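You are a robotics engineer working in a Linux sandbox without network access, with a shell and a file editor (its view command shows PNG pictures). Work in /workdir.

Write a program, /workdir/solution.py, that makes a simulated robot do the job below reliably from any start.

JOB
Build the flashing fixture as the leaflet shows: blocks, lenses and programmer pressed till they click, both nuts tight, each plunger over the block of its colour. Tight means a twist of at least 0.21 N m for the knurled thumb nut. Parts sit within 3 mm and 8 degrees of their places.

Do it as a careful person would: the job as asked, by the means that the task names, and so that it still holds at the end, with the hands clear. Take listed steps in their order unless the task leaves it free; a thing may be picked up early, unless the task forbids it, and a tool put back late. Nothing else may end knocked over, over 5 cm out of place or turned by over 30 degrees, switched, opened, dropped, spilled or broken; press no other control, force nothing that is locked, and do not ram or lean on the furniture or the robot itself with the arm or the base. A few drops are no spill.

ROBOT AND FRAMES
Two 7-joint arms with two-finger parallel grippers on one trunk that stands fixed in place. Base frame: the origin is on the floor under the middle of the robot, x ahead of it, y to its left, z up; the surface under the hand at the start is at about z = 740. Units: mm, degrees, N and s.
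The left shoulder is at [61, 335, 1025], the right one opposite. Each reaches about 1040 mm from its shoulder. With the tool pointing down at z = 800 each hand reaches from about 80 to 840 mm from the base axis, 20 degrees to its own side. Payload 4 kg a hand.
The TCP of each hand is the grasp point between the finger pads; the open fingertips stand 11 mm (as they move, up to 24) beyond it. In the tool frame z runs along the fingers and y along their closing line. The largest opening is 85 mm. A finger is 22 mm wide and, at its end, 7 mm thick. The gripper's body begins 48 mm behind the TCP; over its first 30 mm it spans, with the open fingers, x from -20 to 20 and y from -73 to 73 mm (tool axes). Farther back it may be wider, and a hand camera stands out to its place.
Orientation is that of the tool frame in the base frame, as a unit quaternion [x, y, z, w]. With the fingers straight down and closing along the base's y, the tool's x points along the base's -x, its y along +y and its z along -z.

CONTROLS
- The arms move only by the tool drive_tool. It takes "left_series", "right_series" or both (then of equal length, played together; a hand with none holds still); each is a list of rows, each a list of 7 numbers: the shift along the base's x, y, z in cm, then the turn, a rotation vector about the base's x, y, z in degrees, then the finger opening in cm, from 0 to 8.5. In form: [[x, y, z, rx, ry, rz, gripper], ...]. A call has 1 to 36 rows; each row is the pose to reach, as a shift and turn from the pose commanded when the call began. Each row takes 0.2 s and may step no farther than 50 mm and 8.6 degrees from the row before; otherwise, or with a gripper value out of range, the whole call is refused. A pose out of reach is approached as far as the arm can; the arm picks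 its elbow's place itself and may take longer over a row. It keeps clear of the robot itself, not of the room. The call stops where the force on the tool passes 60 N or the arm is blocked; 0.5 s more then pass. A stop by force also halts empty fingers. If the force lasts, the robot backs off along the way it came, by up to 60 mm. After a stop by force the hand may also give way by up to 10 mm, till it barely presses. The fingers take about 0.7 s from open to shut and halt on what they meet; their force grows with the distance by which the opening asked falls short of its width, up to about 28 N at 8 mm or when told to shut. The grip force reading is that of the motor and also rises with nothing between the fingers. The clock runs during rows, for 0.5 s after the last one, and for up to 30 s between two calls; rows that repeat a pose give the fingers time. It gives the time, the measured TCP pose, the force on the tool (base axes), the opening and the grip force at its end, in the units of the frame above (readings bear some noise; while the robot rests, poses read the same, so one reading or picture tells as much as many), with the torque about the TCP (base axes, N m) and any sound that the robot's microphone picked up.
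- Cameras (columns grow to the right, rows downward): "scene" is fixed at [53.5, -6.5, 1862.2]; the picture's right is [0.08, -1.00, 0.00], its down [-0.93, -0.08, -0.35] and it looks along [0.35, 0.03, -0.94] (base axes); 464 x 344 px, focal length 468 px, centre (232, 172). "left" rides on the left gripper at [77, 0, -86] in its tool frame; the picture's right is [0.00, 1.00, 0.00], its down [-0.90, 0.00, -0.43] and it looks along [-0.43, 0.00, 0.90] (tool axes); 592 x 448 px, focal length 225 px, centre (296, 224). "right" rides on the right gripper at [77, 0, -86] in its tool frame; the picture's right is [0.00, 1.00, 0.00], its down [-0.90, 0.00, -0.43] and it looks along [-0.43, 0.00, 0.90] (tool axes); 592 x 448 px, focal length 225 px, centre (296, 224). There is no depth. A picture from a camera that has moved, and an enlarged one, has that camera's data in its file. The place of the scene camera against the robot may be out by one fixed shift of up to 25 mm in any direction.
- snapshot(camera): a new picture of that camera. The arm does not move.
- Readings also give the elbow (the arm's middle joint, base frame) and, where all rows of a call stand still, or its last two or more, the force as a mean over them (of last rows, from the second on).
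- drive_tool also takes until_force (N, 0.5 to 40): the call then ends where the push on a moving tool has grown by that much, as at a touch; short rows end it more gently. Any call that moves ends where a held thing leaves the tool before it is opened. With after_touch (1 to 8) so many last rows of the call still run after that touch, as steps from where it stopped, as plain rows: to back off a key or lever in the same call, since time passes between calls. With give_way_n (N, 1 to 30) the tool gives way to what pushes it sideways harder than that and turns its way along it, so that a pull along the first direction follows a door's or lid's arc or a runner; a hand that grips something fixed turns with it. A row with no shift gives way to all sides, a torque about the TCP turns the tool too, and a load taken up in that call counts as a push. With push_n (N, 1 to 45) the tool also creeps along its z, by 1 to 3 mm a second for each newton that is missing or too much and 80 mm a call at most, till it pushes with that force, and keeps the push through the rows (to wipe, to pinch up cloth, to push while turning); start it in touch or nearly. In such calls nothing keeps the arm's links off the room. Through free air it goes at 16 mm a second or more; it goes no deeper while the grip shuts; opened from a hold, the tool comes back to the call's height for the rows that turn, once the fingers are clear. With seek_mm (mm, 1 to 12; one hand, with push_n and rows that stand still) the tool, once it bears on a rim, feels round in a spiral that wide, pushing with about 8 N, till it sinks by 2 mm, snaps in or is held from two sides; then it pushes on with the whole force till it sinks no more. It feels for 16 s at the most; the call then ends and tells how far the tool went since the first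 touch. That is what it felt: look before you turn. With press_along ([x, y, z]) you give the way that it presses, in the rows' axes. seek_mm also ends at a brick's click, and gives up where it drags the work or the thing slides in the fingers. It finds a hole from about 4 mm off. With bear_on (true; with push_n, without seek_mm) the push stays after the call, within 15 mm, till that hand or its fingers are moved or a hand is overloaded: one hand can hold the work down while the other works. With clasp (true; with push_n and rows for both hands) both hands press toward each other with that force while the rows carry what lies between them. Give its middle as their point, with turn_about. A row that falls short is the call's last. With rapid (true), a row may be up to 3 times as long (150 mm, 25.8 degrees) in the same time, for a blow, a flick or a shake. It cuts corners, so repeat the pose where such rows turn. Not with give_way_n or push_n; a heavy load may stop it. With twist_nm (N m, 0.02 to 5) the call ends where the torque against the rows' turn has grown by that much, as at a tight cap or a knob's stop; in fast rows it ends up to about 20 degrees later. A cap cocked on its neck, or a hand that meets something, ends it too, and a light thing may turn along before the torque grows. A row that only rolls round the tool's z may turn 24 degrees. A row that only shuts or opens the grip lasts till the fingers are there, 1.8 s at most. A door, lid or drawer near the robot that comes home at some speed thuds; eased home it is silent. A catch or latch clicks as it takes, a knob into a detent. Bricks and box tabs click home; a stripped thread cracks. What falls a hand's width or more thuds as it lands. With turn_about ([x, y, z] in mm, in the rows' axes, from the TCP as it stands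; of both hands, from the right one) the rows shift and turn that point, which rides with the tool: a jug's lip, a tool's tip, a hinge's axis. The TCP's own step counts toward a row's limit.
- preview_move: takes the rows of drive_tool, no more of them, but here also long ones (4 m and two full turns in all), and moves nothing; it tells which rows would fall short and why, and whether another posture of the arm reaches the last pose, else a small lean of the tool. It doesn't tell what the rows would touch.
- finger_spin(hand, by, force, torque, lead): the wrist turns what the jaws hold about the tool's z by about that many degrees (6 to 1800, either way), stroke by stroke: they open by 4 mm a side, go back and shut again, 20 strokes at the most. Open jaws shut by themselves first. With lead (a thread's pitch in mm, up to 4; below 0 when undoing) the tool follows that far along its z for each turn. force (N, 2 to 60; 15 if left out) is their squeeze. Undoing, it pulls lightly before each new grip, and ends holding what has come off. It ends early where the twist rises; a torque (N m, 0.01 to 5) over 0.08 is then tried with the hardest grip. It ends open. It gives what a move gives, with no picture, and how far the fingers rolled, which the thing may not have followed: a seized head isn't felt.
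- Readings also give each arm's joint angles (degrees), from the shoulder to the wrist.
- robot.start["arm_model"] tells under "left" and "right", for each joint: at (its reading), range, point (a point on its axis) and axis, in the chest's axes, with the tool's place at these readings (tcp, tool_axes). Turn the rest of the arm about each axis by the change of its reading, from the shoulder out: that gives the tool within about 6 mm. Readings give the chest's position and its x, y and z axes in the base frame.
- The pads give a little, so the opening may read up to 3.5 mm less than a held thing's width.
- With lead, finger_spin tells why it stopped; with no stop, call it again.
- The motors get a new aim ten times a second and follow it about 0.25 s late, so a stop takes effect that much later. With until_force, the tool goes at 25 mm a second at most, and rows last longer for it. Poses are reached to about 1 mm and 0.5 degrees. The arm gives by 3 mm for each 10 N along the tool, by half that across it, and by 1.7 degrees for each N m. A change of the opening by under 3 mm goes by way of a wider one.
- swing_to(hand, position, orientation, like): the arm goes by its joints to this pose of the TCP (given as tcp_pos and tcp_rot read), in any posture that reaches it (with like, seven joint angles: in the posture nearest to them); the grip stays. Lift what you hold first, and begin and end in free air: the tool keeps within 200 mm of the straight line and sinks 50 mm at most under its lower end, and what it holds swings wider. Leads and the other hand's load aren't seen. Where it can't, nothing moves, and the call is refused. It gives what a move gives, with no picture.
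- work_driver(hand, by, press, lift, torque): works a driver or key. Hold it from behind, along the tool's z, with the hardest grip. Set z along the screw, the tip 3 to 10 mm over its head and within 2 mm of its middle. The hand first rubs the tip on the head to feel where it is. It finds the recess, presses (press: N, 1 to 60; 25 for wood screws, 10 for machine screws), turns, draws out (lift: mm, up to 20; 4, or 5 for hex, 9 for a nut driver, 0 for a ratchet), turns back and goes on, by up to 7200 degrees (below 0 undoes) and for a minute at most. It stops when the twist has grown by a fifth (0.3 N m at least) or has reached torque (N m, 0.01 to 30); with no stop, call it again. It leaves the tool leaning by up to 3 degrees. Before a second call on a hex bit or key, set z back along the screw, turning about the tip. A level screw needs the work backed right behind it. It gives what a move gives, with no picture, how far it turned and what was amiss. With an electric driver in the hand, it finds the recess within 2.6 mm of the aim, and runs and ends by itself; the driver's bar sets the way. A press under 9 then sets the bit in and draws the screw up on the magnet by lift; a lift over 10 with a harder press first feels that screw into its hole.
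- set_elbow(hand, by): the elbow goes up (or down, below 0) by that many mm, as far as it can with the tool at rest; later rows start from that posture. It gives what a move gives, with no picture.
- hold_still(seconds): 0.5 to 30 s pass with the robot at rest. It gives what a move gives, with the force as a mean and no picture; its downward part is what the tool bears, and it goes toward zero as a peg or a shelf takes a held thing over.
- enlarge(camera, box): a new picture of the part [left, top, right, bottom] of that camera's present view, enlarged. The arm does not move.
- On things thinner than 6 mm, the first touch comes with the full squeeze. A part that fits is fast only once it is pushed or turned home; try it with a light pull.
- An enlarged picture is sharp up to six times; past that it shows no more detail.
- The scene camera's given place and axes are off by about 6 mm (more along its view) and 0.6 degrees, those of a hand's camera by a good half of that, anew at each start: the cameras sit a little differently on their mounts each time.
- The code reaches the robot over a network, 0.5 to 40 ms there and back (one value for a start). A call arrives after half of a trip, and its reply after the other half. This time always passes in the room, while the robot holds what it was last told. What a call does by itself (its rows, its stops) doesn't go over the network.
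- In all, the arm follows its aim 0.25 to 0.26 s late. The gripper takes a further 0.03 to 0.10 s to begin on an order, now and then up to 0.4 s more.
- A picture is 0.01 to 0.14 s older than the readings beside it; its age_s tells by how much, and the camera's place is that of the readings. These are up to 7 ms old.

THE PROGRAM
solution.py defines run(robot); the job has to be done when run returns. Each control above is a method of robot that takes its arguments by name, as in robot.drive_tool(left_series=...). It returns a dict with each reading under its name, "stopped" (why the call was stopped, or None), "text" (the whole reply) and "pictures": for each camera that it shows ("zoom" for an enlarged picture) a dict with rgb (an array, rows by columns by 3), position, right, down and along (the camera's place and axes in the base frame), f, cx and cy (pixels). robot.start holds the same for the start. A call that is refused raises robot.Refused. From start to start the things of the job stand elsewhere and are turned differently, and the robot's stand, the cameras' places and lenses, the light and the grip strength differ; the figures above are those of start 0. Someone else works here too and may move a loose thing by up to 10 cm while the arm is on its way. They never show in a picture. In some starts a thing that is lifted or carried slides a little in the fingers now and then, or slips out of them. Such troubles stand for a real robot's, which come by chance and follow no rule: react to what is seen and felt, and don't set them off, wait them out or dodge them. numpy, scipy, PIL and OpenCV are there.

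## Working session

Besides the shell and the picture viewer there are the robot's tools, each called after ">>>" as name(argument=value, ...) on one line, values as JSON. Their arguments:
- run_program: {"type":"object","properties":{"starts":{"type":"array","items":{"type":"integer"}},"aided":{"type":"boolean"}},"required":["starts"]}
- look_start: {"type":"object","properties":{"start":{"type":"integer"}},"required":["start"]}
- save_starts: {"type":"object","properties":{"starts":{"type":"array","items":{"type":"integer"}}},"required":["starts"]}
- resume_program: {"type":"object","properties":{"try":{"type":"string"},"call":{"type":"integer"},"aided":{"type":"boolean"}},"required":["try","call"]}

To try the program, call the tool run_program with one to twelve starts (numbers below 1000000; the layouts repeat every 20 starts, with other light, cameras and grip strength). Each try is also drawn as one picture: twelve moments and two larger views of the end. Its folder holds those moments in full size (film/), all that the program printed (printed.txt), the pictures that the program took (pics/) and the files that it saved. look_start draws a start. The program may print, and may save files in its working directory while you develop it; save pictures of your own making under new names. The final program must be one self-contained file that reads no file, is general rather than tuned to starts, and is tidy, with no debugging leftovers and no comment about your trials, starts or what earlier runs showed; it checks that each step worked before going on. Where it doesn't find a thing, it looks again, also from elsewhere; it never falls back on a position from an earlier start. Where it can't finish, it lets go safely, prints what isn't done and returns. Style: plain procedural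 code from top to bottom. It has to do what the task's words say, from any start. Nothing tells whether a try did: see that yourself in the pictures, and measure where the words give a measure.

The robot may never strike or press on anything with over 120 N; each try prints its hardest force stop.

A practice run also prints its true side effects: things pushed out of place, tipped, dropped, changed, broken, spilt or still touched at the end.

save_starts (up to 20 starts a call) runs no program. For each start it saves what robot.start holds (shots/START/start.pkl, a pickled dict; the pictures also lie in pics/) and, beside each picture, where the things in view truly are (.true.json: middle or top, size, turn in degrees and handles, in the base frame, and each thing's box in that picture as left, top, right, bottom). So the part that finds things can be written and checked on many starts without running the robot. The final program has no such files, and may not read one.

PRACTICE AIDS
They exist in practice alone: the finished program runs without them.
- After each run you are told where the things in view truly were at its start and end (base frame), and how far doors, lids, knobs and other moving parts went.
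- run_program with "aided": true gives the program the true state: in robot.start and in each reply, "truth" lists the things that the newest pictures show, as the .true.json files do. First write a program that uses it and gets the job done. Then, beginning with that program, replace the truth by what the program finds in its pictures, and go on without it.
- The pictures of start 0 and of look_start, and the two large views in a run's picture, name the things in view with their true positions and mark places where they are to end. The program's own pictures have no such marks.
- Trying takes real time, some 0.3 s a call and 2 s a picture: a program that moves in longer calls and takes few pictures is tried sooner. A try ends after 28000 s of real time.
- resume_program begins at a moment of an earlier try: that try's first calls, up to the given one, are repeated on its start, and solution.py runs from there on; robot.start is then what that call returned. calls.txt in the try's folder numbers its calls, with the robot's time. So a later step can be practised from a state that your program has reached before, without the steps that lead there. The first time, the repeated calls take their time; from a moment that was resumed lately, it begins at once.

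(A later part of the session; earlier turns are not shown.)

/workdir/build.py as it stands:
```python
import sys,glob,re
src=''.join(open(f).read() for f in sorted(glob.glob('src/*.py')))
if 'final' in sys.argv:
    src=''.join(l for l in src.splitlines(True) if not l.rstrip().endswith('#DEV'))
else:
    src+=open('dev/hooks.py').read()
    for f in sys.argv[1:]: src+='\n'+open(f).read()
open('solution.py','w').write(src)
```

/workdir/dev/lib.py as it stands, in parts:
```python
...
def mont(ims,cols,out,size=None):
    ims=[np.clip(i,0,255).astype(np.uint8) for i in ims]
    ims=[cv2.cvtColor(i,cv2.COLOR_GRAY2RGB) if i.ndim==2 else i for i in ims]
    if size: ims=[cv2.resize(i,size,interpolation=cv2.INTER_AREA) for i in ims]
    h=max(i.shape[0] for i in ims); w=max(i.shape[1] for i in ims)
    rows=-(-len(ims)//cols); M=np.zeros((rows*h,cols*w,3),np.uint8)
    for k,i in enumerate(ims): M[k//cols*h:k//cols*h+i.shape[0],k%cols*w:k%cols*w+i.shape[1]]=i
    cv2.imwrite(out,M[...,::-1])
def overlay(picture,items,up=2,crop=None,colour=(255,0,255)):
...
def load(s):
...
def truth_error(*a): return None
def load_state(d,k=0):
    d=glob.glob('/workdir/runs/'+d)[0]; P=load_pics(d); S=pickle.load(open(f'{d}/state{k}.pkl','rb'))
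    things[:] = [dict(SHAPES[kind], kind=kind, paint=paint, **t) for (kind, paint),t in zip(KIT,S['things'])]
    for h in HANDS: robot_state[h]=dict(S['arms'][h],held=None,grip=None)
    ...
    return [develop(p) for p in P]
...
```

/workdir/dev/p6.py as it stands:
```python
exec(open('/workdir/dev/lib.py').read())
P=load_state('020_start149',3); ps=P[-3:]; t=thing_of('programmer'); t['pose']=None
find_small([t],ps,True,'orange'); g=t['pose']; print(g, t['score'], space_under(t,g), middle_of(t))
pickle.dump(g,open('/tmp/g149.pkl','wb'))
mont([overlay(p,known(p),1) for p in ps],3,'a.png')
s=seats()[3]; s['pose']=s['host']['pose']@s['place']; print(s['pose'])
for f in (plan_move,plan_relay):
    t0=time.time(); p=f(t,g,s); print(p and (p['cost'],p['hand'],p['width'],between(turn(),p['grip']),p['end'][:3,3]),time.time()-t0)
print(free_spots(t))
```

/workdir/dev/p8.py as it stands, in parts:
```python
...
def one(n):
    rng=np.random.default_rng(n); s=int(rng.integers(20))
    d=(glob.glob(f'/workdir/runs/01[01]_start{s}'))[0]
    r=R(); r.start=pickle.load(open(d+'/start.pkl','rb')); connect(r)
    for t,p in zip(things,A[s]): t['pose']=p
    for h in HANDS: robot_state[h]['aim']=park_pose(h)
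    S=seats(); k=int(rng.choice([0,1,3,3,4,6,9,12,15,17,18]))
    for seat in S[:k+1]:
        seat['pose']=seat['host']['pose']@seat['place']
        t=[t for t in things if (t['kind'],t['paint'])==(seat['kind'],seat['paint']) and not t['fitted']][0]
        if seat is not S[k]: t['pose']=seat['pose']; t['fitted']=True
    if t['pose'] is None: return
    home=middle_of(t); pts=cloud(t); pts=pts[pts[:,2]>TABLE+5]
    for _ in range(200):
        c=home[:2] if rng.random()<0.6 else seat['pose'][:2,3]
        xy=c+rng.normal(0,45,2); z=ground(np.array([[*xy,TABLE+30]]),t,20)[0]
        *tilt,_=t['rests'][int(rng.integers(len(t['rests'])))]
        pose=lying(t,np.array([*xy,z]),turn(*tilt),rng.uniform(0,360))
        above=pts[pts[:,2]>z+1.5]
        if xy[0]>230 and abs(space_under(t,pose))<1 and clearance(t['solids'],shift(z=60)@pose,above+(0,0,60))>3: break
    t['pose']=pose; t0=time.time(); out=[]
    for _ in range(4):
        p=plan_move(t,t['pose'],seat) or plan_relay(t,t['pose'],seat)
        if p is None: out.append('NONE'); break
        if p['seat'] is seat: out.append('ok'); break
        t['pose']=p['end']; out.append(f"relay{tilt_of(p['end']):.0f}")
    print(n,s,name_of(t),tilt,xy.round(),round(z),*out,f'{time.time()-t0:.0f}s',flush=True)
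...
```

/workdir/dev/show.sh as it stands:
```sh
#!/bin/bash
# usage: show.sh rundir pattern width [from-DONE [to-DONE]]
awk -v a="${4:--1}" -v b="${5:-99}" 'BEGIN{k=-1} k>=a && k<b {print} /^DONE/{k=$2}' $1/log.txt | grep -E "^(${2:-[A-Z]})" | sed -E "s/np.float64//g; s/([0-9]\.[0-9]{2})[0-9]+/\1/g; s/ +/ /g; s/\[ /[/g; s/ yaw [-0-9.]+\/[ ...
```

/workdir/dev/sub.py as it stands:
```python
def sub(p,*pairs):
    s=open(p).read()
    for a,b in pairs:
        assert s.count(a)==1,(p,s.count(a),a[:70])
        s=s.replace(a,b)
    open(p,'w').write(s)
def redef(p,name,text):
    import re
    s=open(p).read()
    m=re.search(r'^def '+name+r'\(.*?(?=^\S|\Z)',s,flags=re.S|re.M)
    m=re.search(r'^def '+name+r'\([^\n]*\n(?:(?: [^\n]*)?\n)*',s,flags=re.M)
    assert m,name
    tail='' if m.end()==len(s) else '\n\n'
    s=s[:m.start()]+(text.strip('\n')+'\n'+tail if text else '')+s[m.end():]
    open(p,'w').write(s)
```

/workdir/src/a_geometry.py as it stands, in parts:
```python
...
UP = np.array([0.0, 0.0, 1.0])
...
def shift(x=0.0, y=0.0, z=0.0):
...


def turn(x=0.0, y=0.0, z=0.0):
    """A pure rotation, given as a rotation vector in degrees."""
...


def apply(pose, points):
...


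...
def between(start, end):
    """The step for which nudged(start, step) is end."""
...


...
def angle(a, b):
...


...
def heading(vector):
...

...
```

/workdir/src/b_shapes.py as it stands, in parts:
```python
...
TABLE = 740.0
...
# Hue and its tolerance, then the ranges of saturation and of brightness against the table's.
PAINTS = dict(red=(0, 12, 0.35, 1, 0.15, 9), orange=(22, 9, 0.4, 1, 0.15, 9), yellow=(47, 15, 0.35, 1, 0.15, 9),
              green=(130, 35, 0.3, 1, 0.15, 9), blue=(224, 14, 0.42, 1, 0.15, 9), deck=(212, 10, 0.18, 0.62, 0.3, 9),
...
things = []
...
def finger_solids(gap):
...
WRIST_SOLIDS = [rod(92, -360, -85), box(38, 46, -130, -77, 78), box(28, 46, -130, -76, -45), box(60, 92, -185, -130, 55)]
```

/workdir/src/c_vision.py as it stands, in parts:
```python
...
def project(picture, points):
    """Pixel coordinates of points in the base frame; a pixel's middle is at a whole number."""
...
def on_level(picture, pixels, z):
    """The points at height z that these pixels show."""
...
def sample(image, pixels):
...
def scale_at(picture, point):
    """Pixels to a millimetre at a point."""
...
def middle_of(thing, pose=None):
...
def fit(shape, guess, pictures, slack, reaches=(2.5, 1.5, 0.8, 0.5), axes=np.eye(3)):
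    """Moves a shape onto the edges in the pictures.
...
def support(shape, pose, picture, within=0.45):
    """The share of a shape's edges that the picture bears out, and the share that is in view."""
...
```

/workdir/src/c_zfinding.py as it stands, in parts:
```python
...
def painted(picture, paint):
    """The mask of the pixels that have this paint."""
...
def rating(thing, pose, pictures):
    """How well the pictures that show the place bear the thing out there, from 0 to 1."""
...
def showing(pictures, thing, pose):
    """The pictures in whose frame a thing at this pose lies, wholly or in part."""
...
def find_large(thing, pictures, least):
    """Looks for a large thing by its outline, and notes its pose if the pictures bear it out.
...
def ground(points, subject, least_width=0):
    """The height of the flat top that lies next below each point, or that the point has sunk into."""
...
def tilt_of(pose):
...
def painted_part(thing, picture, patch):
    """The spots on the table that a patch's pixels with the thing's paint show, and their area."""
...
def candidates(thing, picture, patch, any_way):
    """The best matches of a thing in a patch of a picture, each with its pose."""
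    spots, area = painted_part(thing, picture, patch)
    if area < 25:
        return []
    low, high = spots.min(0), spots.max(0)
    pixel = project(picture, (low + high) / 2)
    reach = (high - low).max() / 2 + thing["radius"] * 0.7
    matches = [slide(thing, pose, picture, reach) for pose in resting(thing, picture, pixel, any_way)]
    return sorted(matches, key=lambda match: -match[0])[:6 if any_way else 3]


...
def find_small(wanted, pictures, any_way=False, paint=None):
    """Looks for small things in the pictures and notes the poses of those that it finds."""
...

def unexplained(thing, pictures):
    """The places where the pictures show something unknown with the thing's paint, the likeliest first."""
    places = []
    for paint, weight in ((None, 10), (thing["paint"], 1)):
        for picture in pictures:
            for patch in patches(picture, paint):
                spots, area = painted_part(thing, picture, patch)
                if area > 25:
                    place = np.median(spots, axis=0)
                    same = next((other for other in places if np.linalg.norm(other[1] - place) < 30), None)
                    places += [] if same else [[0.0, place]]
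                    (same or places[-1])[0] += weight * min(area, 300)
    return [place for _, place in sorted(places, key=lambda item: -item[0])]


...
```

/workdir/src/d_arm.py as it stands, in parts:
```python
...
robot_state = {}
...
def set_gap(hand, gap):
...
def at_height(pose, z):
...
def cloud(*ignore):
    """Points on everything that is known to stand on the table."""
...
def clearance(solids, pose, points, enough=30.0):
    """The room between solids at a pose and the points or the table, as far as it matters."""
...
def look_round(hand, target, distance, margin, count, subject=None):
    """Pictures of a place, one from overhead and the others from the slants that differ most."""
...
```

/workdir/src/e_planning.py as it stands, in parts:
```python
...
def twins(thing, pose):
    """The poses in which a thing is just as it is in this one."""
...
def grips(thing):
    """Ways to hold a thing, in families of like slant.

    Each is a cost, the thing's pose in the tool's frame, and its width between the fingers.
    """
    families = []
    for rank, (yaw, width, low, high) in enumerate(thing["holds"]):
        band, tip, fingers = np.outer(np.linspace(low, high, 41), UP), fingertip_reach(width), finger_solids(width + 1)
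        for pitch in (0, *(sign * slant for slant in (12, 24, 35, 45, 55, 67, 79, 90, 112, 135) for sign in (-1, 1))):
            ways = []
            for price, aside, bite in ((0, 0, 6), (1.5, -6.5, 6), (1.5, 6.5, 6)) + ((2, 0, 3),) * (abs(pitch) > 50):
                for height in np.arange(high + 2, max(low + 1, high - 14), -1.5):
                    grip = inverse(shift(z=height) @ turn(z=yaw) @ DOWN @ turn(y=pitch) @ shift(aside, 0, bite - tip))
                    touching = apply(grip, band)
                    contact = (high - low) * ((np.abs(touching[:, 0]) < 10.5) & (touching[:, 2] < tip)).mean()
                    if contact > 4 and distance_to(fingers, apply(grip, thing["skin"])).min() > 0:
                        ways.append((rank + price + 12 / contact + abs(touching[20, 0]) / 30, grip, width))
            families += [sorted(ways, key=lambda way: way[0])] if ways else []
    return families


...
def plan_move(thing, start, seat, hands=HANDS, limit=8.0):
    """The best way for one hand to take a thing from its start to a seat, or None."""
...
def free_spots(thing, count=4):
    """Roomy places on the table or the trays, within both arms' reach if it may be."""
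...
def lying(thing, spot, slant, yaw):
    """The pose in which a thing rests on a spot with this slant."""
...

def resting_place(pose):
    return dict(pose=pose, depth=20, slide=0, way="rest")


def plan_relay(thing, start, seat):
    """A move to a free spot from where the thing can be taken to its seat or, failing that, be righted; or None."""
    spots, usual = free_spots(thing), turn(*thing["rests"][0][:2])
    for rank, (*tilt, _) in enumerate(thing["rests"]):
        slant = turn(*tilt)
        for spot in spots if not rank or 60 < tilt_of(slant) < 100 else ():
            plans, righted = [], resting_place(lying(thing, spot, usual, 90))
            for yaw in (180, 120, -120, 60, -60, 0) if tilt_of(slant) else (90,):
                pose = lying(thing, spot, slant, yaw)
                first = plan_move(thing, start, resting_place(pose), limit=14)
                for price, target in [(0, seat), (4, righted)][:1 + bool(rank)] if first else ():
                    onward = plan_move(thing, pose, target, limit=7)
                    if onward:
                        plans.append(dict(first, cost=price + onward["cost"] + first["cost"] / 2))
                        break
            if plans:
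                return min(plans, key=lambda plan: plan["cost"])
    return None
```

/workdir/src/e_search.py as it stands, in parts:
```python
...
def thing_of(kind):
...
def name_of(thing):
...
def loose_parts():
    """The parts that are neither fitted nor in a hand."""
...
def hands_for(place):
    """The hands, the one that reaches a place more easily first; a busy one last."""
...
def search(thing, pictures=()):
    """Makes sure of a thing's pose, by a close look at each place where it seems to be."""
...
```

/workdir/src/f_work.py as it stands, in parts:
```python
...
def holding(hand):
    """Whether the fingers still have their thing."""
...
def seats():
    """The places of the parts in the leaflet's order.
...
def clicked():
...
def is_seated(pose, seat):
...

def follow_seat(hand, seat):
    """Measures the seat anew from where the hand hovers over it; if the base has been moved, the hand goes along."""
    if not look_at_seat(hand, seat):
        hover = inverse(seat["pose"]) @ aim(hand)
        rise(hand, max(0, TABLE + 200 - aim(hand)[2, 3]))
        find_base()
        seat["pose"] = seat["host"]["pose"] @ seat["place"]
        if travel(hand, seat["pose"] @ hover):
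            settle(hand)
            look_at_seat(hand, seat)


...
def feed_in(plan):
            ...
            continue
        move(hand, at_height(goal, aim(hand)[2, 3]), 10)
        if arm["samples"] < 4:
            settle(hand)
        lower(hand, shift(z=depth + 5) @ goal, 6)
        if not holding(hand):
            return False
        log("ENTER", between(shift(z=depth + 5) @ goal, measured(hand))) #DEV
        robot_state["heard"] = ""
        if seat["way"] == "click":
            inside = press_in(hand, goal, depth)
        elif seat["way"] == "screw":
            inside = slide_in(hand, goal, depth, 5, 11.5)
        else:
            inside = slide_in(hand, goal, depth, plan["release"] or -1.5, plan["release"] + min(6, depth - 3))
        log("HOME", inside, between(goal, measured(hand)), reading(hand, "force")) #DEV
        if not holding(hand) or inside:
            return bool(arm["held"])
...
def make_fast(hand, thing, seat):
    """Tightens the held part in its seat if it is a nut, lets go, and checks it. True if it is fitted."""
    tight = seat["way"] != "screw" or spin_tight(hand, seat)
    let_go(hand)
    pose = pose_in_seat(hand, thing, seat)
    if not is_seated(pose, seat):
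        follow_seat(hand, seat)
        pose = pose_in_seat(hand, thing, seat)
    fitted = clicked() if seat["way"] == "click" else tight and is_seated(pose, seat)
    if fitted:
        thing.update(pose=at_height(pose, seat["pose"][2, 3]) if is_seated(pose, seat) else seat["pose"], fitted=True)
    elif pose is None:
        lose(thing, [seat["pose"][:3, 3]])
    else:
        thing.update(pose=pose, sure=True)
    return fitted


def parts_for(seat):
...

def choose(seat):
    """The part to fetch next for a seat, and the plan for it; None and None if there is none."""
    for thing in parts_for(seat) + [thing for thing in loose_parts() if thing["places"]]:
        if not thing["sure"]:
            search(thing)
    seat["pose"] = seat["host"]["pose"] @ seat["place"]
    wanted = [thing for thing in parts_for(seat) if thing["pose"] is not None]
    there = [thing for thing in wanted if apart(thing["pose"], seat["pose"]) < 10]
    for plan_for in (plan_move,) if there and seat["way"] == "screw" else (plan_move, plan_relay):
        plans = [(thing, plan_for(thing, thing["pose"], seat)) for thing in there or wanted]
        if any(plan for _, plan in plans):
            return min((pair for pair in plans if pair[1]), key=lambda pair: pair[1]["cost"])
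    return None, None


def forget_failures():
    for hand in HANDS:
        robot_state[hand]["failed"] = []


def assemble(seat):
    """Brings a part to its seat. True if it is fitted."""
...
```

```bash
cd /workdir && export OMP_NUM_THREADS=1 OPENBLAS_NUM_THREADS=1 && cat > dev/p9.py <<'E'
exec(open('/workdir/dev/lib.py').read())
P=load_state('020_start149',3); t=thing_of('programmer'); g=t['pose']=pickle.load(open('/tmp/g149.pkl','rb'))
s=seats()[3]; s['pose']=s['host']['pose']@s['place']
def show(p): return (p and (round(p['cost'],1),p['hand'],p['width'],p['gap'],round(angle((p['start']@inverse(p['grip']))[:3,2],-UP)),round(angle((p['end']@inverse(p['grip']))[:3,2],-UP))))
for spot in free_spots(t):
  for yaw in (180,120,-120,60,-60,0):
    pose=lying(t,spot,turn(90,0),yaw)
    print(spot,yaw,show(plan_move(t,pose,s,limit=20)),show(plan_move(t,pose,resting_place(lying(t,spot,turn(),90)),limit=20)))
E
python3 dev/p9.py
```

```text
[471.9  -80.   743.82] 180 None None
[471.9  -80.   743.82] 120 None None
[471.9  -80.   743.82] -120 None (np.float64(11.3), 'right', 36, 52, 45, 45)
[471.9  -80.   743.82] 60 None (np.float64(12.0), 'right', 36, 52, 45, 45)
[471.9  -80.   743.82] -60 None None
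[471.9  -80.   743.82] 0 None None
[351.9 260.  740. ] 180 None None
[351.9 260.  740. ] 120 None None
[351.9 260.  740. ] -120 None None
[351.9 260.  740. ] 60 None None
[351.9 260.  740. ] -60 None None
[351.9 260.  740. ] 0 None None
[ 591.9 -320.   740. ] 180 None None
[ 591.9 -320.   740. ] 120 None None
[ 591.9 -320.   740. ] -120 None None
[ 591.9 -320.   740. ] 60 None None
[ 591.9 -320.   740. ] -60 None None
[ 591.9 -320.   740. ] 0 None None
[611.9  80.  740. ] 180 None None
[611.9  80.  740. ] 120 None None
[611.9  80.  740. ] -120 None None
[611.9  80.  740. ] 60 None None
[611.9  80.  740. ] -60 None None
[611.9  80.  740. ] 0 None None
```

```bash
cd /workdir && export OMP_NUM_THREADS=1 OPENBLAS_NUM_THREADS=1 && dev/show.sh runs/020_start145 "[A-Z]" 170 3 4; cat > dev/p10.py <<'E'
exec(open('/workdir/dev/lib.py').read())
P=load_state('020_start149',3); t=thing_of('programmer'); g=t['pose']=pickle.load(open('/tmp/g149.pkl','rb'))
A=pickle.load(open('dev/all.pkl','rb')); print(A[9][6], A[5][6])
s=seats()[3]; s['pose']=s['host']['pose']@s['place']
pose=lying(t,np.array([450,-100,740.]),turn(90,0),0)
pts=cloud(t)
for fam in grips(t):
    if fam[0][2]!=36: continue
    out=[]
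    for c,grip,w in fam:
        tool=pose@inverse(grip)
        if angle(tool[:3,2],-UP)>60: break
        room=clearance(finger_solids(w)+finger_solids(w+10)[1:],tool,pts[:0]); rw=clearance(WRIST_SOLIDS,tool,pts[:0])
        out.append((round(c,1),round(room,1),round(rw)))
    if out: print(round(angle(grip[:3,2],-UP)), round(angle(tool[:3,2],-UP)), [tuple(map(float,o)) for o in out if o[1]>0][:4], max(o[1] for o in out))
E
python3 dev/p10.py
```

```text
JOB programmer click right 4.9 -1.5 [-10.78 -0. 41.05 -114.04 114.04 -24.24]
PICK programmer [-0.77 0.54 0.02 -0.04 -0.01 -0.39] 0.71 None
GRIP programmer [1.95 -0.09 -1.72 -0. -0.09 0.01] 0.71
HAND programmer [-0. 0. 0.03] 0.69 None
SLID [-2.79 -0.11 1.69 -0.02 -2.39 0.03] 0.85 None
HOST [0.49 -0.25 -0.01] (0.86, (0.33)) T[0.2 -0.1 -0.2]
ENTER [-0.9 -0.02 -0.36 -0.41 0.19 0.22]
PRESS 12 0.03 snap
HOME True [0.1 0.38 0.04 0.81 -0.06 0.03] [0.2 0.2 10.4]
END programmer [-0.04 0.09 0.9 ] [1. 0.97 0.94 0.93] None
DONE 4 call 158 clock 299.1 MB 286
None None
35 55 [] -0.3
45 45 [] -0.6
55 35 [] -0.7
67 23 [] -0.3
79 11 [(3.1, 0.1, 30.0), (3.1, 0.1, 30.0), (3.2, 0.1, 30.0), (3.2, 0.1, 30.0)] 1.8
90 0 [(1.6, 0.8, 30.0), (1.7, 0.8, 30.0), (1.7, 0.8, 30.0), (1.8, 0.8, 30.0)] 3.8
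112 22 [] -0.1
135 45 [] -0.6
```

```bash
cd /workdir && export OMP_NUM_THREADS=1 OPENBLAS_NUM_THREADS=1 && cat > /tmp/ed.py <<'E'
exec(open('dev/sub.py').read())
sub('src/e_planning.py',
('''            ways = []
            for price, aside, bite in ((0, 0, 6), (1.5, -6.5, 6), (1.5, 6.5, 6)) + ((2, 0, 3),) * (abs(pitch) > 50):
''','''            ways, bites = [], [(0, 0, 6), (1.5, -6.5, 6), (1.5, 6.5, 6), (2, 0, 3), (2.2, -6.5, 3), (2.2, 6.5, 3)]
            for price, aside, bite in bites if abs(pitch) > 30 else bites[:3]:
'''),
('''onward = plan_move(thing, pose, target, limit=7)''','''onward = plan_move(thing, pose, target, limit=14 if price else 7.5)'''))
E
python3 /tmp/ed.py;  python3 dev/p10.py; python3 dev/p6.py | tail -3; python3 dev/p9.py | grep float
```

```text
None None
35 55 [(4.5, 1.4, -12.0), (4.6, 1.4, -12.0), (4.6, 1.4, -12.0), (4.6, 1.4, -12.0)] 1.4
45 45 [(4.5, 1.5, 11.0), (4.6, 1.5, 11.0), (4.6, 1.5, 11.0), (4.6, 1.5, 11.0)] 1.5
55 35 [(4.5, 1.8, 30.0), (4.5, 1.8, 30.0), (4.6, 1.8, 30.0), (4.6, 1.8, 30.0)] 1.8
67 23 [(4.3, 2.3, 30.0), (4.3, 2.3, 30.0), (4.3, 2.3, 30.0), (4.4, 2.3, 30.0)] 2.3
79 11 [(3.1, 0.1, 30.0), (3.1, 0.1, 30.0), (3.2, 0.1, 30.0), (3.2, 0.1, 30.0)] 3.0
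90 0 [(1.6, 0.8, 30.0), (1.7, 0.8, 30.0), (1.7, 0.8, 30.0), (1.8, 0.8, 30.0)] 3.8
112 22 [(4.3, 2.3, 30.0), (4.4, 2.3, 30.0), (4.4, 2.3, 30.0), (4.4, 2.3, 30.0)] 2.3
135 45 [(4.6, 1.5, 30.0), (4.6, 1.5, 30.0), (4.6, 1.5, 30.0), (4.7, 1.5, 30.0)] 1.5
None 0.7852146625518799
(np.float64(15.886954355682565), 'left', 36, array([-31.  ,   0.  ,  19.84, -69.28,  69.28, -69.28]), array([459.39, -72.78, 750.62])) 39.16179585456848
[array([471.9 , -80.  , 743.82]), array([351.9, 260. , 740. ]), array([ 591.9, -320. ,  740. ]), array([611.9,  80. , 740. ])]
[471.9  -80.   743.82] -120 None (np.float64(9.5), 'right', 36, 52, 45, 45)
[471.9  -80.   743.82] 60 None (np.float64(9.1), 'right', 36, 52, 45, 45)
[471.9  -80.   743.82] -60 None (np.float64(12.9), 'left', 36, 52, 55, 35)
[ 591.9 -320.   740. ] 180 None (np.float64(8.8), 'left', 36, 52, 45, 45)
[ 591.9 -320.   740. ] -120 None (np.float64(8.4), 'left', 36, 52, 35, 55)
[ 591.9 -320.   740. ] 0 (np.float64(8.5), 'right', 36, 52, 55, 35) None
```

```bash
cd /workdir && export OMP_NUM_THREADS=1 OPENBLAS_NUM_THREADS=1 && cat > /tmp/ed.py <<'E'
exec(open('dev/sub.py').read())
redef('src/e_planning.py','plan_relay','''def resting_poses(thing, spot, rest):
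    """The poses in which a thing may be set down on a spot in one of its rests."""
    *tilt, period = rest
    return [lying(thing, spot, turn(*tilt), 90 + yaw) for yaw in range(0, max(period, 1), 60 if period > 90 else 45)]


def plan_relay(thing, start, seat):
    """A move to a free spot, into the thing's usual rest, from where it can be taken to its seat; or None."""
    for spot in free_spots(thing):
        plans = []
        for pose in resting_poses(thing, spot, thing["rests"][0]):
            first = plan_move(thing, start, resting_place(pose), limit=14)
            onward = first and plan_move(thing, pose, seat, limit=7)
            plans += [dict(first, cost=onward["cost"] + first["cost"] / 2)] if onward else []
        if plans:
            return min(plans, key=lambda plan: plan["cost"])
    return None


def plan_hard_move(thing, start, seat):
    return plan_move(thing, start, seat, limit=12)


def plan_turn_over(thing, start, seat):
    """A move that lays a fallen thing on its side, so that the next move can right it; or None."""
    sides = [rest for rest in thing["rests"][1:] if 60 < tilt_of(turn(*rest[:2])) < 100]
    for spot in free_spots(thing, 6):
        plans = []
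        for pose in (pose for rest in sides for pose in resting_poses(thing, spot, rest)):
            first = plan_move(thing, start, resting_place(pose), limit=14)
            for righted in resting_poses(thing, spot, thing["rests"][0]) if first else ():
                onward = plan_move(thing, pose, resting_place(righted), limit=13)
                plans += [dict(first, cost=onward["cost"] + first["cost"] / 2)] if onward else []
        if plans:
            return min(plans, key=lambda plan: plan["cost"])
    return None


PLANNERS = (plan_move, plan_relay, plan_hard_move, plan_turn_over)
''')
sub('src/f_work.py',
('''    for plan_for in (plan_move,) if there and seat["way"] == "screw" else (plan_move, plan_relay):''',
 '''    for plan_for in (plan_hard_move,) if there and seat["way"] == "screw" else PLANNERS:'''))
sub('dev/p8.py',("p=plan_move(t,t['pose'],seat) or plan_relay(t,t['pose'],seat)","p=next(filter(None,(f(t,t['pose'],seat) for f in PLANNERS)),None)"))
sub('dev/p2.py',("p=plan_move(t,t['pose'],seat) or plan_relay(t,t['pose'],seat)","p=next(filter(None,(f(t,t['pose'],seat) for f in PLANNERS)),None)"))
E
python3 /tmp/ed.py; cat > dev/p6.py <<'E'
exec(open('/workdir/dev/lib.py').read())
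P=load_state('020_start149',3); t=thing_of('programmer'); g=t['pose']=pickle.load(open('/tmp/g149.pkl','rb'))
s=seats()[3]; s['pose']=s['host']['pose']@s['place']
def show(p): return (p and (round(p['cost'],1),p['hand'],p['width'],p['gap'],round(angle((p['start']@inverse(p['grip']))[:3,2],-UP)),round(angle((p['end']@inverse(p['grip']))[:3,2],-UP)),p['end'][:3,3]))
for _ in range(4):
    for f in PLANNERS:
        t0=time.time(); p=f(t,t['pose'],s); print(f.__name__,show(p),round(time.time()-t0))
        if p: break
    if not p or p['seat'] is s: break
    t['pose']=p['end']
E
python3 dev/p6.py; timeout 500 python3 dev/p8.py 7 5 12 18 19 30 33 28 40 48 62 69 67 11 25
```

```text
plan_move None 1
plan_relay None 10
plan_hard_move None 1
plan_turn_over (np.float64(9.9), 'left', 36, 52, 3, 0, array([457.45, -80.  , 750.62])) 29
plan_move None 1
plan_relay (np.float64(4.4), 'right', 36, 52, 35, 55, array([471.9 , -80.  , 743.82])) 3
plan_move (np.float64(0.9), 'right', 14, 30, 0, 0, array([443.91,  94.13, 764.76])) 1
7 18 ring [0, 180] [ 305. -147.] 740 relay90 ok 15s
12 12 programmer [90, 0] [522. 230.] 740 relay90 relay0 ok 51s
5 13 nut [0, 180] [477. 121.] 763 NONE 101s
18 17 red lens [0, 180] [472. 128.] 763 NONE 42s
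19 11 red lens [0, 90] [492. 229.] 740 NONE 68s
30 2 programmer [0, 180] [ 379. -326.] 744 NONE 82s
33 17 red lens [0, 180] [348. -92.] 740 NONE 32s
40 11 nut [0, 180] [699. -18.] 740 relay90 relay0 ok 10s
48 2 red lens [0, 180] [ 363. -359.] 744 NONE 27s
62 8 ring [0, 180] [273. 122.] 740 relay90 relay0 ok 18s
69 1 ring [0, 180] [ 776. -267.] 740 relay90 ok 18s
67 15 red lens [0, 135] [ 317. -140.] 740 NONE 41s
11 2 yellow block [0, 90] [ 552. -495.] 740 relay90 relay0 ok 20s
28 13 red plunger [0, 79] [ 688. -147.] 740 NONE 153s
25 10 yellow block [0, 180] [662. -41.] 740 relay90 relay0 ok 17s
```

```bash
cd /workdir && export OMP_NUM_THREADS=1 OPENBLAS_NUM_THREADS=1 && cat > dev/p10.py <<'E'
exec(open('/workdir/dev/lib.py').read())
P=load_state('020_start149',3); t=thing_of(sys.argv[1]); t['pose']=None
pts=cloud(t)
spot=np.array([450,-100,740.])
for fam in grips(t):
    out=[]
    for c,grip,w in fam:
        row=[round(c,1)]
        for r in t['rests']:
            best=None
            for pose in twins(t,lying(t,spot,turn(*r[:2]),0)):
                tool=pose@inverse(grip)
                if angle(tool[:3,2],-UP)>60 or abs(tool[2,1])>.55: continue
                room=clearance(finger_solids(w)+finger_solids(w+10)[1:],tool,pts[:0]); rw=clearance(WRIST_SOLIDS,tool,pts[:0])
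                if rw>3 and (best is None or room>best): best=round(room,1)
            row.append(best)
        out.append(row)
    good=[o for o in out if sum(x is not None and x>0.1 for x in o[1:])>1]
    print(round(angle(grip[:3,2],-UP)),len(out),[[x and float(x) for x in o] for o in (good or out)[:3]], 'GOOD' if good else '')
E
python3 dev/p10.py lens
```

```text
0 18 [[1.4, -1.5, None, None, None], [1.4, -3.0, None, None, None], [1.4, -4.5, None, None, None]] 
12 21 [[1.4, -3.7, None, None, None], [1.4, -5.2, None, None, None], [1.4, -2.2, None, None, None]] 
12 21 [[1.4, -3.7, None, None, None], [1.4, -5.2, None, None, None], [1.4, -2.2, None, None, None]] 
24 21 [[1.4, -5.5, None, None, None], [1.4, -7.0, None, None, None], [1.4, -4.0, None, None, None]] 
24 21 [[1.4, -5.5, None, None, None], [1.4, -7.0, None, None, None], [1.4, -4.0, None, None, None]] 
35 36 [[1.4, -6.7, -4.7, None, None], [1.4, -8.2, -4.7, None, None], [1.4, -5.2, -4.7, None, None]] 
35 36 [[1.4, -6.7, None, None, None], [1.4, -8.2, None, None, None], [1.4, -5.2, None, None, None]] 
45 35 [[1.4, -7.5, -4.2, None, None], [1.4, None, -4.2, None, None], [1.5, -6.0, -4.2, None, None]] 
45 35 [[1.4, -7.5, -4.2, None, None], [1.4, -9.0, -4.2, None, None], [1.5, -6.0, -4.2, None, None]] 
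55 38 [[1.4, None, -3.4, None, None], [1.4, None, -3.4, None, None], [1.5, None, -3.4, None, None]] 
55 38 [[1.4, -8.0, -3.4, None, None], [1.4, -9.5, -3.4, None, None], [1.5, -6.5, -3.4, None, None]] 
67 38 [[1.4, None, -2.0, None, None], [1.5, None, -2.0, None, None], [1.5, None, -2.0, None, None]] 
67 38 [[1.4, None, -2.0, None, None], [1.5, None, -2.0, None, None], [1.5, None, -2.0, None, None]] 
79 38 [[3.0, None, 1.0, 0.2, None], [3.0, None, 1.0, 1.3, None], [3.1, None, 1.0, 2.3, None]] GOOD
79 38 [[1.4, None, -0.2, None, None], [1.5, None, -0.2, None, None], [1.5, None, -0.2, None, None]] 
90 38 [[1.5, None, 1.8, 0.6, None], [3.0, None, 1.8, 0.9, None], [3.1, None, 1.8, 2.0, None]] GOOD
90 38 [[1.5, None, 1.8, 0.6, None], [3.0, None, 1.8, 0.9, None], [3.1, None, 1.8, 2.0, None]] GOOD
112 38 [[3.0, None, 0.5, 0.2, None], [3.4, None, 0.9, 3.4, None], [3.5, None, 0.9, 4.5, None]] GOOD
112 38 [[3.0, None, 0.5, 0.2, None], [3.4, None, 0.9, 3.4, None], [3.5, None, 0.9, 4.5, None]] GOOD
135 40 [[1.4, None, -4.2, 5.5, 0.5], [1.5, None, -4.2, 6.6, 2.0], [3.1, None, None, 2.3, 0.6]] GOOD
135 40 [[1.4, None, -4.2, 5.5, 0.5], [1.5, None, -4.2, 6.6, 2.0], [3.1, None, -8.8, 2.3, 0.6]] GOOD
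```

```bash
cd /workdir && export OMP_NUM_THREADS=1 OPENBLAS_NUM_THREADS=1 && cat > /tmp/ed.py <<'E'
exec(open('dev/sub.py').read())
sub('src/e_planning.py',
('''def resting_place(pose):
    return dict(pose=pose, depth=20, slide=0, way="rest")''','''def resting_place(thing, pose):
    """A seat on the table. A lens is too low for slanted fingers to stand it up, so it may sink the last few mm alone."""
    return dict(pose=pose, depth=20, slide=6 * (thing["kind"] == "lens"), way="rest")'''),
('''            first = plan_move(thing, start, resting_place(pose), limit=14)
            onward = first and''','''            first = plan_move(thing, start, resting_place(thing, pose), limit=14)
            onward = first and'''),
('''            first = plan_move(thing, start, resting_place(pose), limit=14)
            for righted''','''            first = plan_move(thing, start, resting_place(thing, pose), limit=14)
            for righted'''),
('resting_place(righted)','resting_place(thing, righted)'))
sub('src/c_zfinding.py',
('''                spots, area = painted_part(thing, picture, patch)
                if area > 25:
                    place = np.median(spots, axis=0)
''','''                spots, area = painted_part(thing, picture, patch)
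                if area > 25:
                    place = first_landing(picture, project(picture, np.median(spots, axis=0)))
'''),
('''def unexplained(thing, pictures):''','''def first_landing(picture, pixel):
    """Where the middle of a small thing that shows at a pixel would be, on the first flat top along the line of sight."""
    heights = TABLE + np.arange(0, 104, 2.0)
    levels = ground(on_level(picture, pixel, heights[:, None] + 10), None, 20)
    return on_level(picture, pixel, levels[levels > heights - 2].max() + 10)


def unexplained(thing, pictures):'''))
redef('src/e_search.py','inspect','''def close_views(thing, place, margin):
    """Pictures of a place from three sides."""
    pictures = []
    for hand in hands_for(place):
        if len(pictures) < 2:
            pictures += look_round(hand, place, 190 + thing["radius"], margin + thing["radius"], 3, thing)
    return pictures


def inspect(thing, place):
    """Looks closely at a place for a thing that may lie there any way up. True if it does."""
    pictures = close_views(thing, place, 40)
    if not pictures:
        return thing["pose"] is not None
    thing["pose"] = None
    if "surround" in thing:
        find_large(thing, pictures, 0.45)
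    else:
        find_small([thing], pictures, True, thing["paint"])
    log("INSPECT", name_of(thing), len(pictures), thing["pose"] is not None and (thing["score"], tilt_of(thing["pose"]), truth_error(thing, thing["pose"]))) #DEV
    return thing["pose"] is not None


def inspect_seat(thing, seat):
    """Looks closely for a part that may have fallen into its seat or be caught on the way, and notes its pose."""
    pictures = close_views(thing, middle_of(thing, seat["pose"]) + seat["depth"] / 2 * UP, 30 + seat["depth"] / 2)
    thing["pose"], found = None, []
    for z in np.arange(0, seat["depth"] + 3, 4):
        for slack in ((1, 1, 2, 1, 1, 2), (2, 2, 2, 8, 8, 8)):
            pose = fit(thing, shift(z=z) @ seat["pose"], pictures, slack)[0]
            found.append((rating(thing, pose, pictures) - slack[3] / 100, pose))
    score, pose = max(found, key=lambda item: item[0])
    log("INSEAT", name_of(thing), len(pictures), score, between(seat["pose"], pose), truth_error(thing, pose)) #DEV
    if score > 0.6:
        thing.update(pose=pose, sure=True, places=[])
''')
sub('src/f_work.py',
('''def choose(seat):
    """The part to fetch next for a seat, and the plan for it; None and None if there is none."""
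    for thing in parts_for(seat) + [thing for thing in loose_parts() if thing["places"]]:
        if not thing["sure"]:
            search(thing)
    seat["pose"] = seat["host"]["pose"] @ seat["place"]
''','''def locate(seat):
    """Makes sure where the parts for a seat are, and where any that got lost. True if one has fallen home."""
    seat["pose"] = seat["host"]["pose"] @ seat["place"]
    for thing in parts_for(seat):
        last_seen = thing["places"] if thing["pose"] is None else [middle_of(thing)]
        if not thing["sure"] and any(np.linalg.norm(place[:2] - seat["pose"][:2, 3]) < 30 for place in last_seen):
            inspect_seat(thing, seat)
            thing["places"] = [] if thing["sure"] else last_seen
        if is_seated(thing["pose"], seat) and (seat["way"] == "slide" or seat["way"] == "click" and clicked()):
            mark_fitted(thing, thing["pose"], seat)
            return True
    for thing in parts_for(seat) + [thing for thing in loose_parts() if thing["places"]]:
        if not thing["sure"]:
            search(thing)
    return False


def choose(seat):
    """The part to fetch next for a seat, and the plan for it; None and None if there is none."""
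'''),
('''        thing.update(pose=at_height(pose, seat["pose"][2, 3]) if is_seated(pose, seat) else seat["pose"], fitted=True)
''','''        mark_fitted(thing, pose if is_seated(pose, seat) else seat["pose"], seat)
'''),
('''def follow_seat(hand, seat):''','''def mark_fitted(thing, pose, seat):
    thing.update(pose=shift(*pose[:2, 3], seat["pose"][2, 3]) @ turn(z=heading(pose[:3, 0])), fitted=True)


def follow_seat(hand, seat):'''),
('''        robot_state["heard"] = ""
        if seat["way"] == "click":''','''        if seat["way"] == "click":'''),
('''    forget_failures()
    doubts = 0
    for _ in range(14):
''','''    forget_failures()
    robot_state["heard"], doubts = "", 0
    for _ in range(14):
        if locate(seat):
            return True
'''))
E
python3 /tmp/ed.py; python3 build.py; python3 dev/lint.py; timeout 300 python3 dev/p8.py 19 67
cat > /tmp/t.py <<'E'
exec(open('/workdir/dev/lib.py').read())
# seat hypothesis on stored views: occupied and empty seats
for run,k,ids,seatno in (('020_start119',0,[25],0),('020_start119',0,[25],1),('020_start119',0,[25],2),('020_start132',1,[28],1),('020_start132',1,[28],2),('020_start132',1,[28],3),('020_start132',1,[28],4),('020_start132',1,[28],6)):
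    P=load_state(run,k); ps=[P[i-1] for i in ids]; s=seats()[seatno]; s['pose']=s['host']['pose']@s['place']
    t=[t for t in things if (t['kind'],t['paint'])==(s['kind'],s['paint'])][0]
    close_views=lambda *a: ps
    log=lambda *a: print(run,*a)
    inspect_seat(t,s)
E
python3 /tmp/t.py
```

```text
undefined set()
unused ['run', 'probe']
67 15 red lens [0, 135] [ 317. -140.] 740 relay90 relay0 ok 14s
19 11 red lens [0, 90] [492. 229.] 740 NONE 72s
020_start119 INSEAT red block 1 0.989999000001 [-0.21 -0.27 -0.44  0.07 -0.05  0.05] None
020_start119 INSEAT yellow block 1 0.13311892959761473 [-0.18  0.47  7.74 -0.04 -0.04  0.01] None
020_start119 INSEAT blue block 1 0.1613890921211291 [ 0.41  0.47  7.41 -0.12  0.09 -0.13] None
020_start132 INSEAT yellow block 1 0.0275405472620803 [-0.4   0.5   8.46 -0.13 -0.1   0.08] None
020_start132 INSEAT blue block 1 0.16443023197344506 [ 0.61 -0.53  7.22  0.22  0.16  0.25] None
020_start132 INSEAT programmer 1 -0.01 [ 0.38  0.21  0.36  0.04  0.12 -0.04] None
020_start132 INSEAT red lens 1 0.015044566541662531 [ 0.09  0.22 11.97 -0.02  0.01 -0.  ] None
020_start132 INSEAT bush 1 0.05635522352216408 [-0.01  0.05 75.89 -0.02  0.   -0.  ] None
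```

```bash
cd /workdir && export OMP_NUM_THREADS=1 OPENBLAS_NUM_THREADS=1 && cat > /tmp/t.py <<'E'
exec(open('/workdir/dev/lib.py').read())
P=load_state('020_start132',1); s=seats()[1]; s['pose']=s['host']['pose']@s['place']
t=[t for t in things if (t['kind'],t['paint'])==(s['kind'],s['paint'])][0]; t['pose']=None
ims=[]
for i in range(27,len(P)):
    p=P[i]
    if not showing([p],t,s['pose']): continue
    px=project(p,apply(s['pose'],t['coat']))
    hsv=cv2.cvtColor(sample(p['image'],px[None])/robot_state[p['hand']]['grey'],cv2.COLOR_RGB2HSV)[0]
    print(i+1,round(scale_at(p,s['pose'][:3,3]),1),np.round(support(t,s['pose'],p),2),sample(painted(p,'yellow'),px[None]).mean().round(2),np.median(hsv,0),np.median(sample(p['image'],px[None])[0],0), robot_state[p['hand']]['grey'])
    if len(ims)<8 and support(t,s['pose'],p)[1]>0: ims.append(overlay(p,[(t,s['pose'])],4,300))
    if i>50: break
mont(ims,4,'a.png')
E
python3 /tmp/t.py
```

```text
28 1.4 [1. 1.] 0.0 [62.59  0.29  1.61] [254.27 254.22 164.88] [160.21 158.22 144.67]
32 1.3 [1.   0.82] 0.71 [58.41  0.36  1.55] [248.39 243.33 143.93] [160.21 158.22 144.67]
33 0.9 [0.88 0.86] 1.0 [46.56  0.69  1.42] [227.07 191.03  63.7 ] [160.21 158.22 144.67]
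39 0.9 [0.92 0.63] 0.99 [54.84  0.58  1.27] [227.56 208.04  84.83] [179.06 175.19 158.98]
44 1.3 [1.   0.82] 0.73 [58.51  0.36  1.56] [249.74 244.1  144.52] [160.21 158.22 144.67]
45 0.9 [0.9  0.73] 1.0 [45.78  0.71  1.45] [231.81 192.26  63.61] [160.21 158.22 144.67]
51 0.9 [0.88 0.69] 1.0 [50.97  0.62  1.28] [228.97 197.6   73.58] [179.06 175.19 158.98]
56 1.3 [1.   0.83] 0.76 [58.56  0.36  1.53] [244.96 239.6  141.63] [160.21 158.22 144.67]
```

View /workdir/a.png

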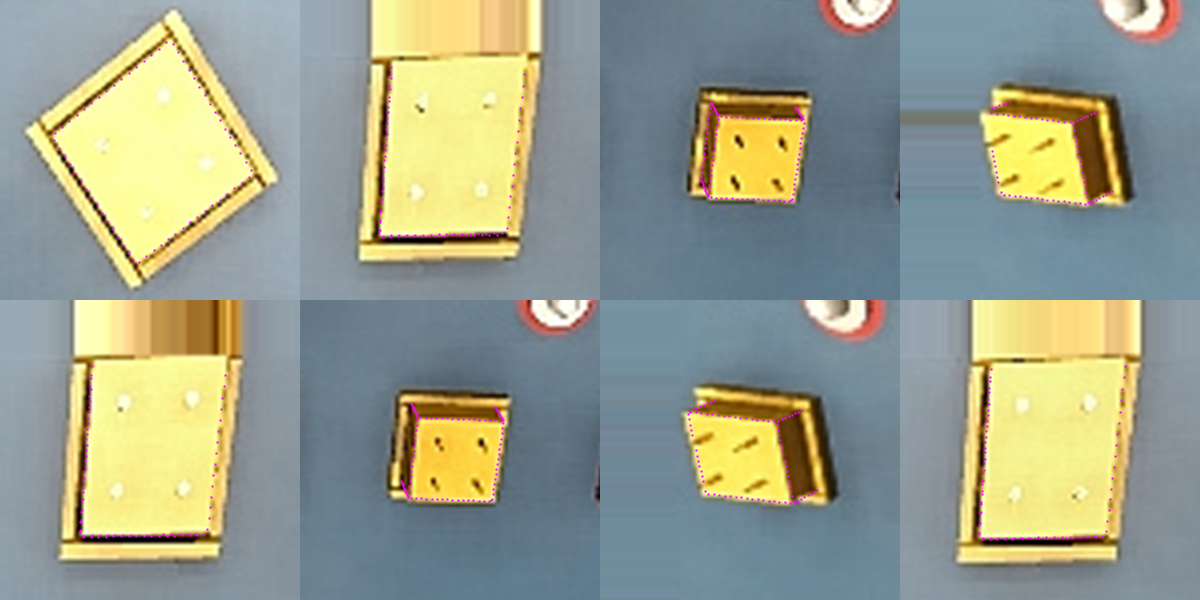

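```bash
cd /workdir && export OMP_NUM_THREADS=1 OPENBLAS_NUM_THREADS=1 && cat > /tmp/ed.py <<'E'
exec(open('dev/sub.py').read())
sub('src/b_shapes.py',('yellow=(47, 15, 0.35, 1, 0.15, 9)','yellow=(50, 18, 0.24, 1, 0.15, 9)'))
E
python3 /tmp/ed.py 2>/dev/null || sed -i 's/yellow=(47, 15, 0.35, 1, 0.15, 9)/yellow=(50, 18, 0.24, 1, 0.15, 9)/' src/*.py; grep -n "yellow=(" src/*.py | cut -c1-160
cat > dev/drop.py <<'E'

import random as _random
LIMIT = 6600
_DROPS = {}
def _mode(thing):
    if not _DROPS:
        r = _random.Random(int(abs(robot_state['robot'].start['left_tcp_pos'][0]) * 10 + abs(robot_state['robot'].start['right_tcp_pos'][1]) * 1000))
        for i, t in enumerate(things): _DROPS[i] = r.choice('ABBBC') if r.random() < 0.28 else None
        log('DROPS', [(name_of(things[i]), m) for i, m in _DROPS.items() if m and i > 3])
    return next(i for i, t in enumerate(things) if t is thing)
def _drop(hand, mode):
    arm = robot_state[hand]
    if arm['held'] and _DROPS[(i := _mode(arm['held'])) if True else 0] == mode:
        _DROPS[i] = None; log('INJECT', name_of(arm['held']), mode)
        set_gap(hand, arm['width'] + 5); set_gap(hand, 0)
def _drop(hand, mode):
    arm = robot_state[hand]
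    if not arm['held']: return
    i = _mode(arm['held'])
    if _DROPS[i] == mode:
        _DROPS[i] = None; log('INJECT', name_of(arm['held']), mode)
        set_gap(hand, arm['width'] + 5); set_gap(hand, 0)
_lift = lift
def lift(hand):
    if not _lift(hand): return False
    _drop(hand, 'A'); return holding(hand)
_travel = travel
def travel(hand, goal, gap=None):
    r = _travel(hand, goal, gap)
    if __import__('sys')._getframe(1).f_code.co_name == 'feed_in': _drop(hand, 'B')
    return r
_lower = lower
def lower(hand, *a):
    r = _lower(hand, *a)
    if __import__('sys')._getframe(1).f_code.co_name == 'feed_in': _drop(hand, 'C')
    return r
E
python3 - <<'E'
s=open('/workdir/dev/drop.py').read()
a=s.index('def _drop'); b=s.index('def _drop',a+5)
open('/workdir/dev/drop.py','w').write(s[:a]+s[b:])
E
python3 build.py dev/drop.py; python3 -c "import solution"
```

```text
src/b_shapes.py:13:PAINTS = dict(red=(0, 12, 0.35, 1, 0.15, 9), orange=(22, 9, 0.4, 1, 0.15, 9), yellow=(50, 18, 0.24, 1, 0.15, 9),
```

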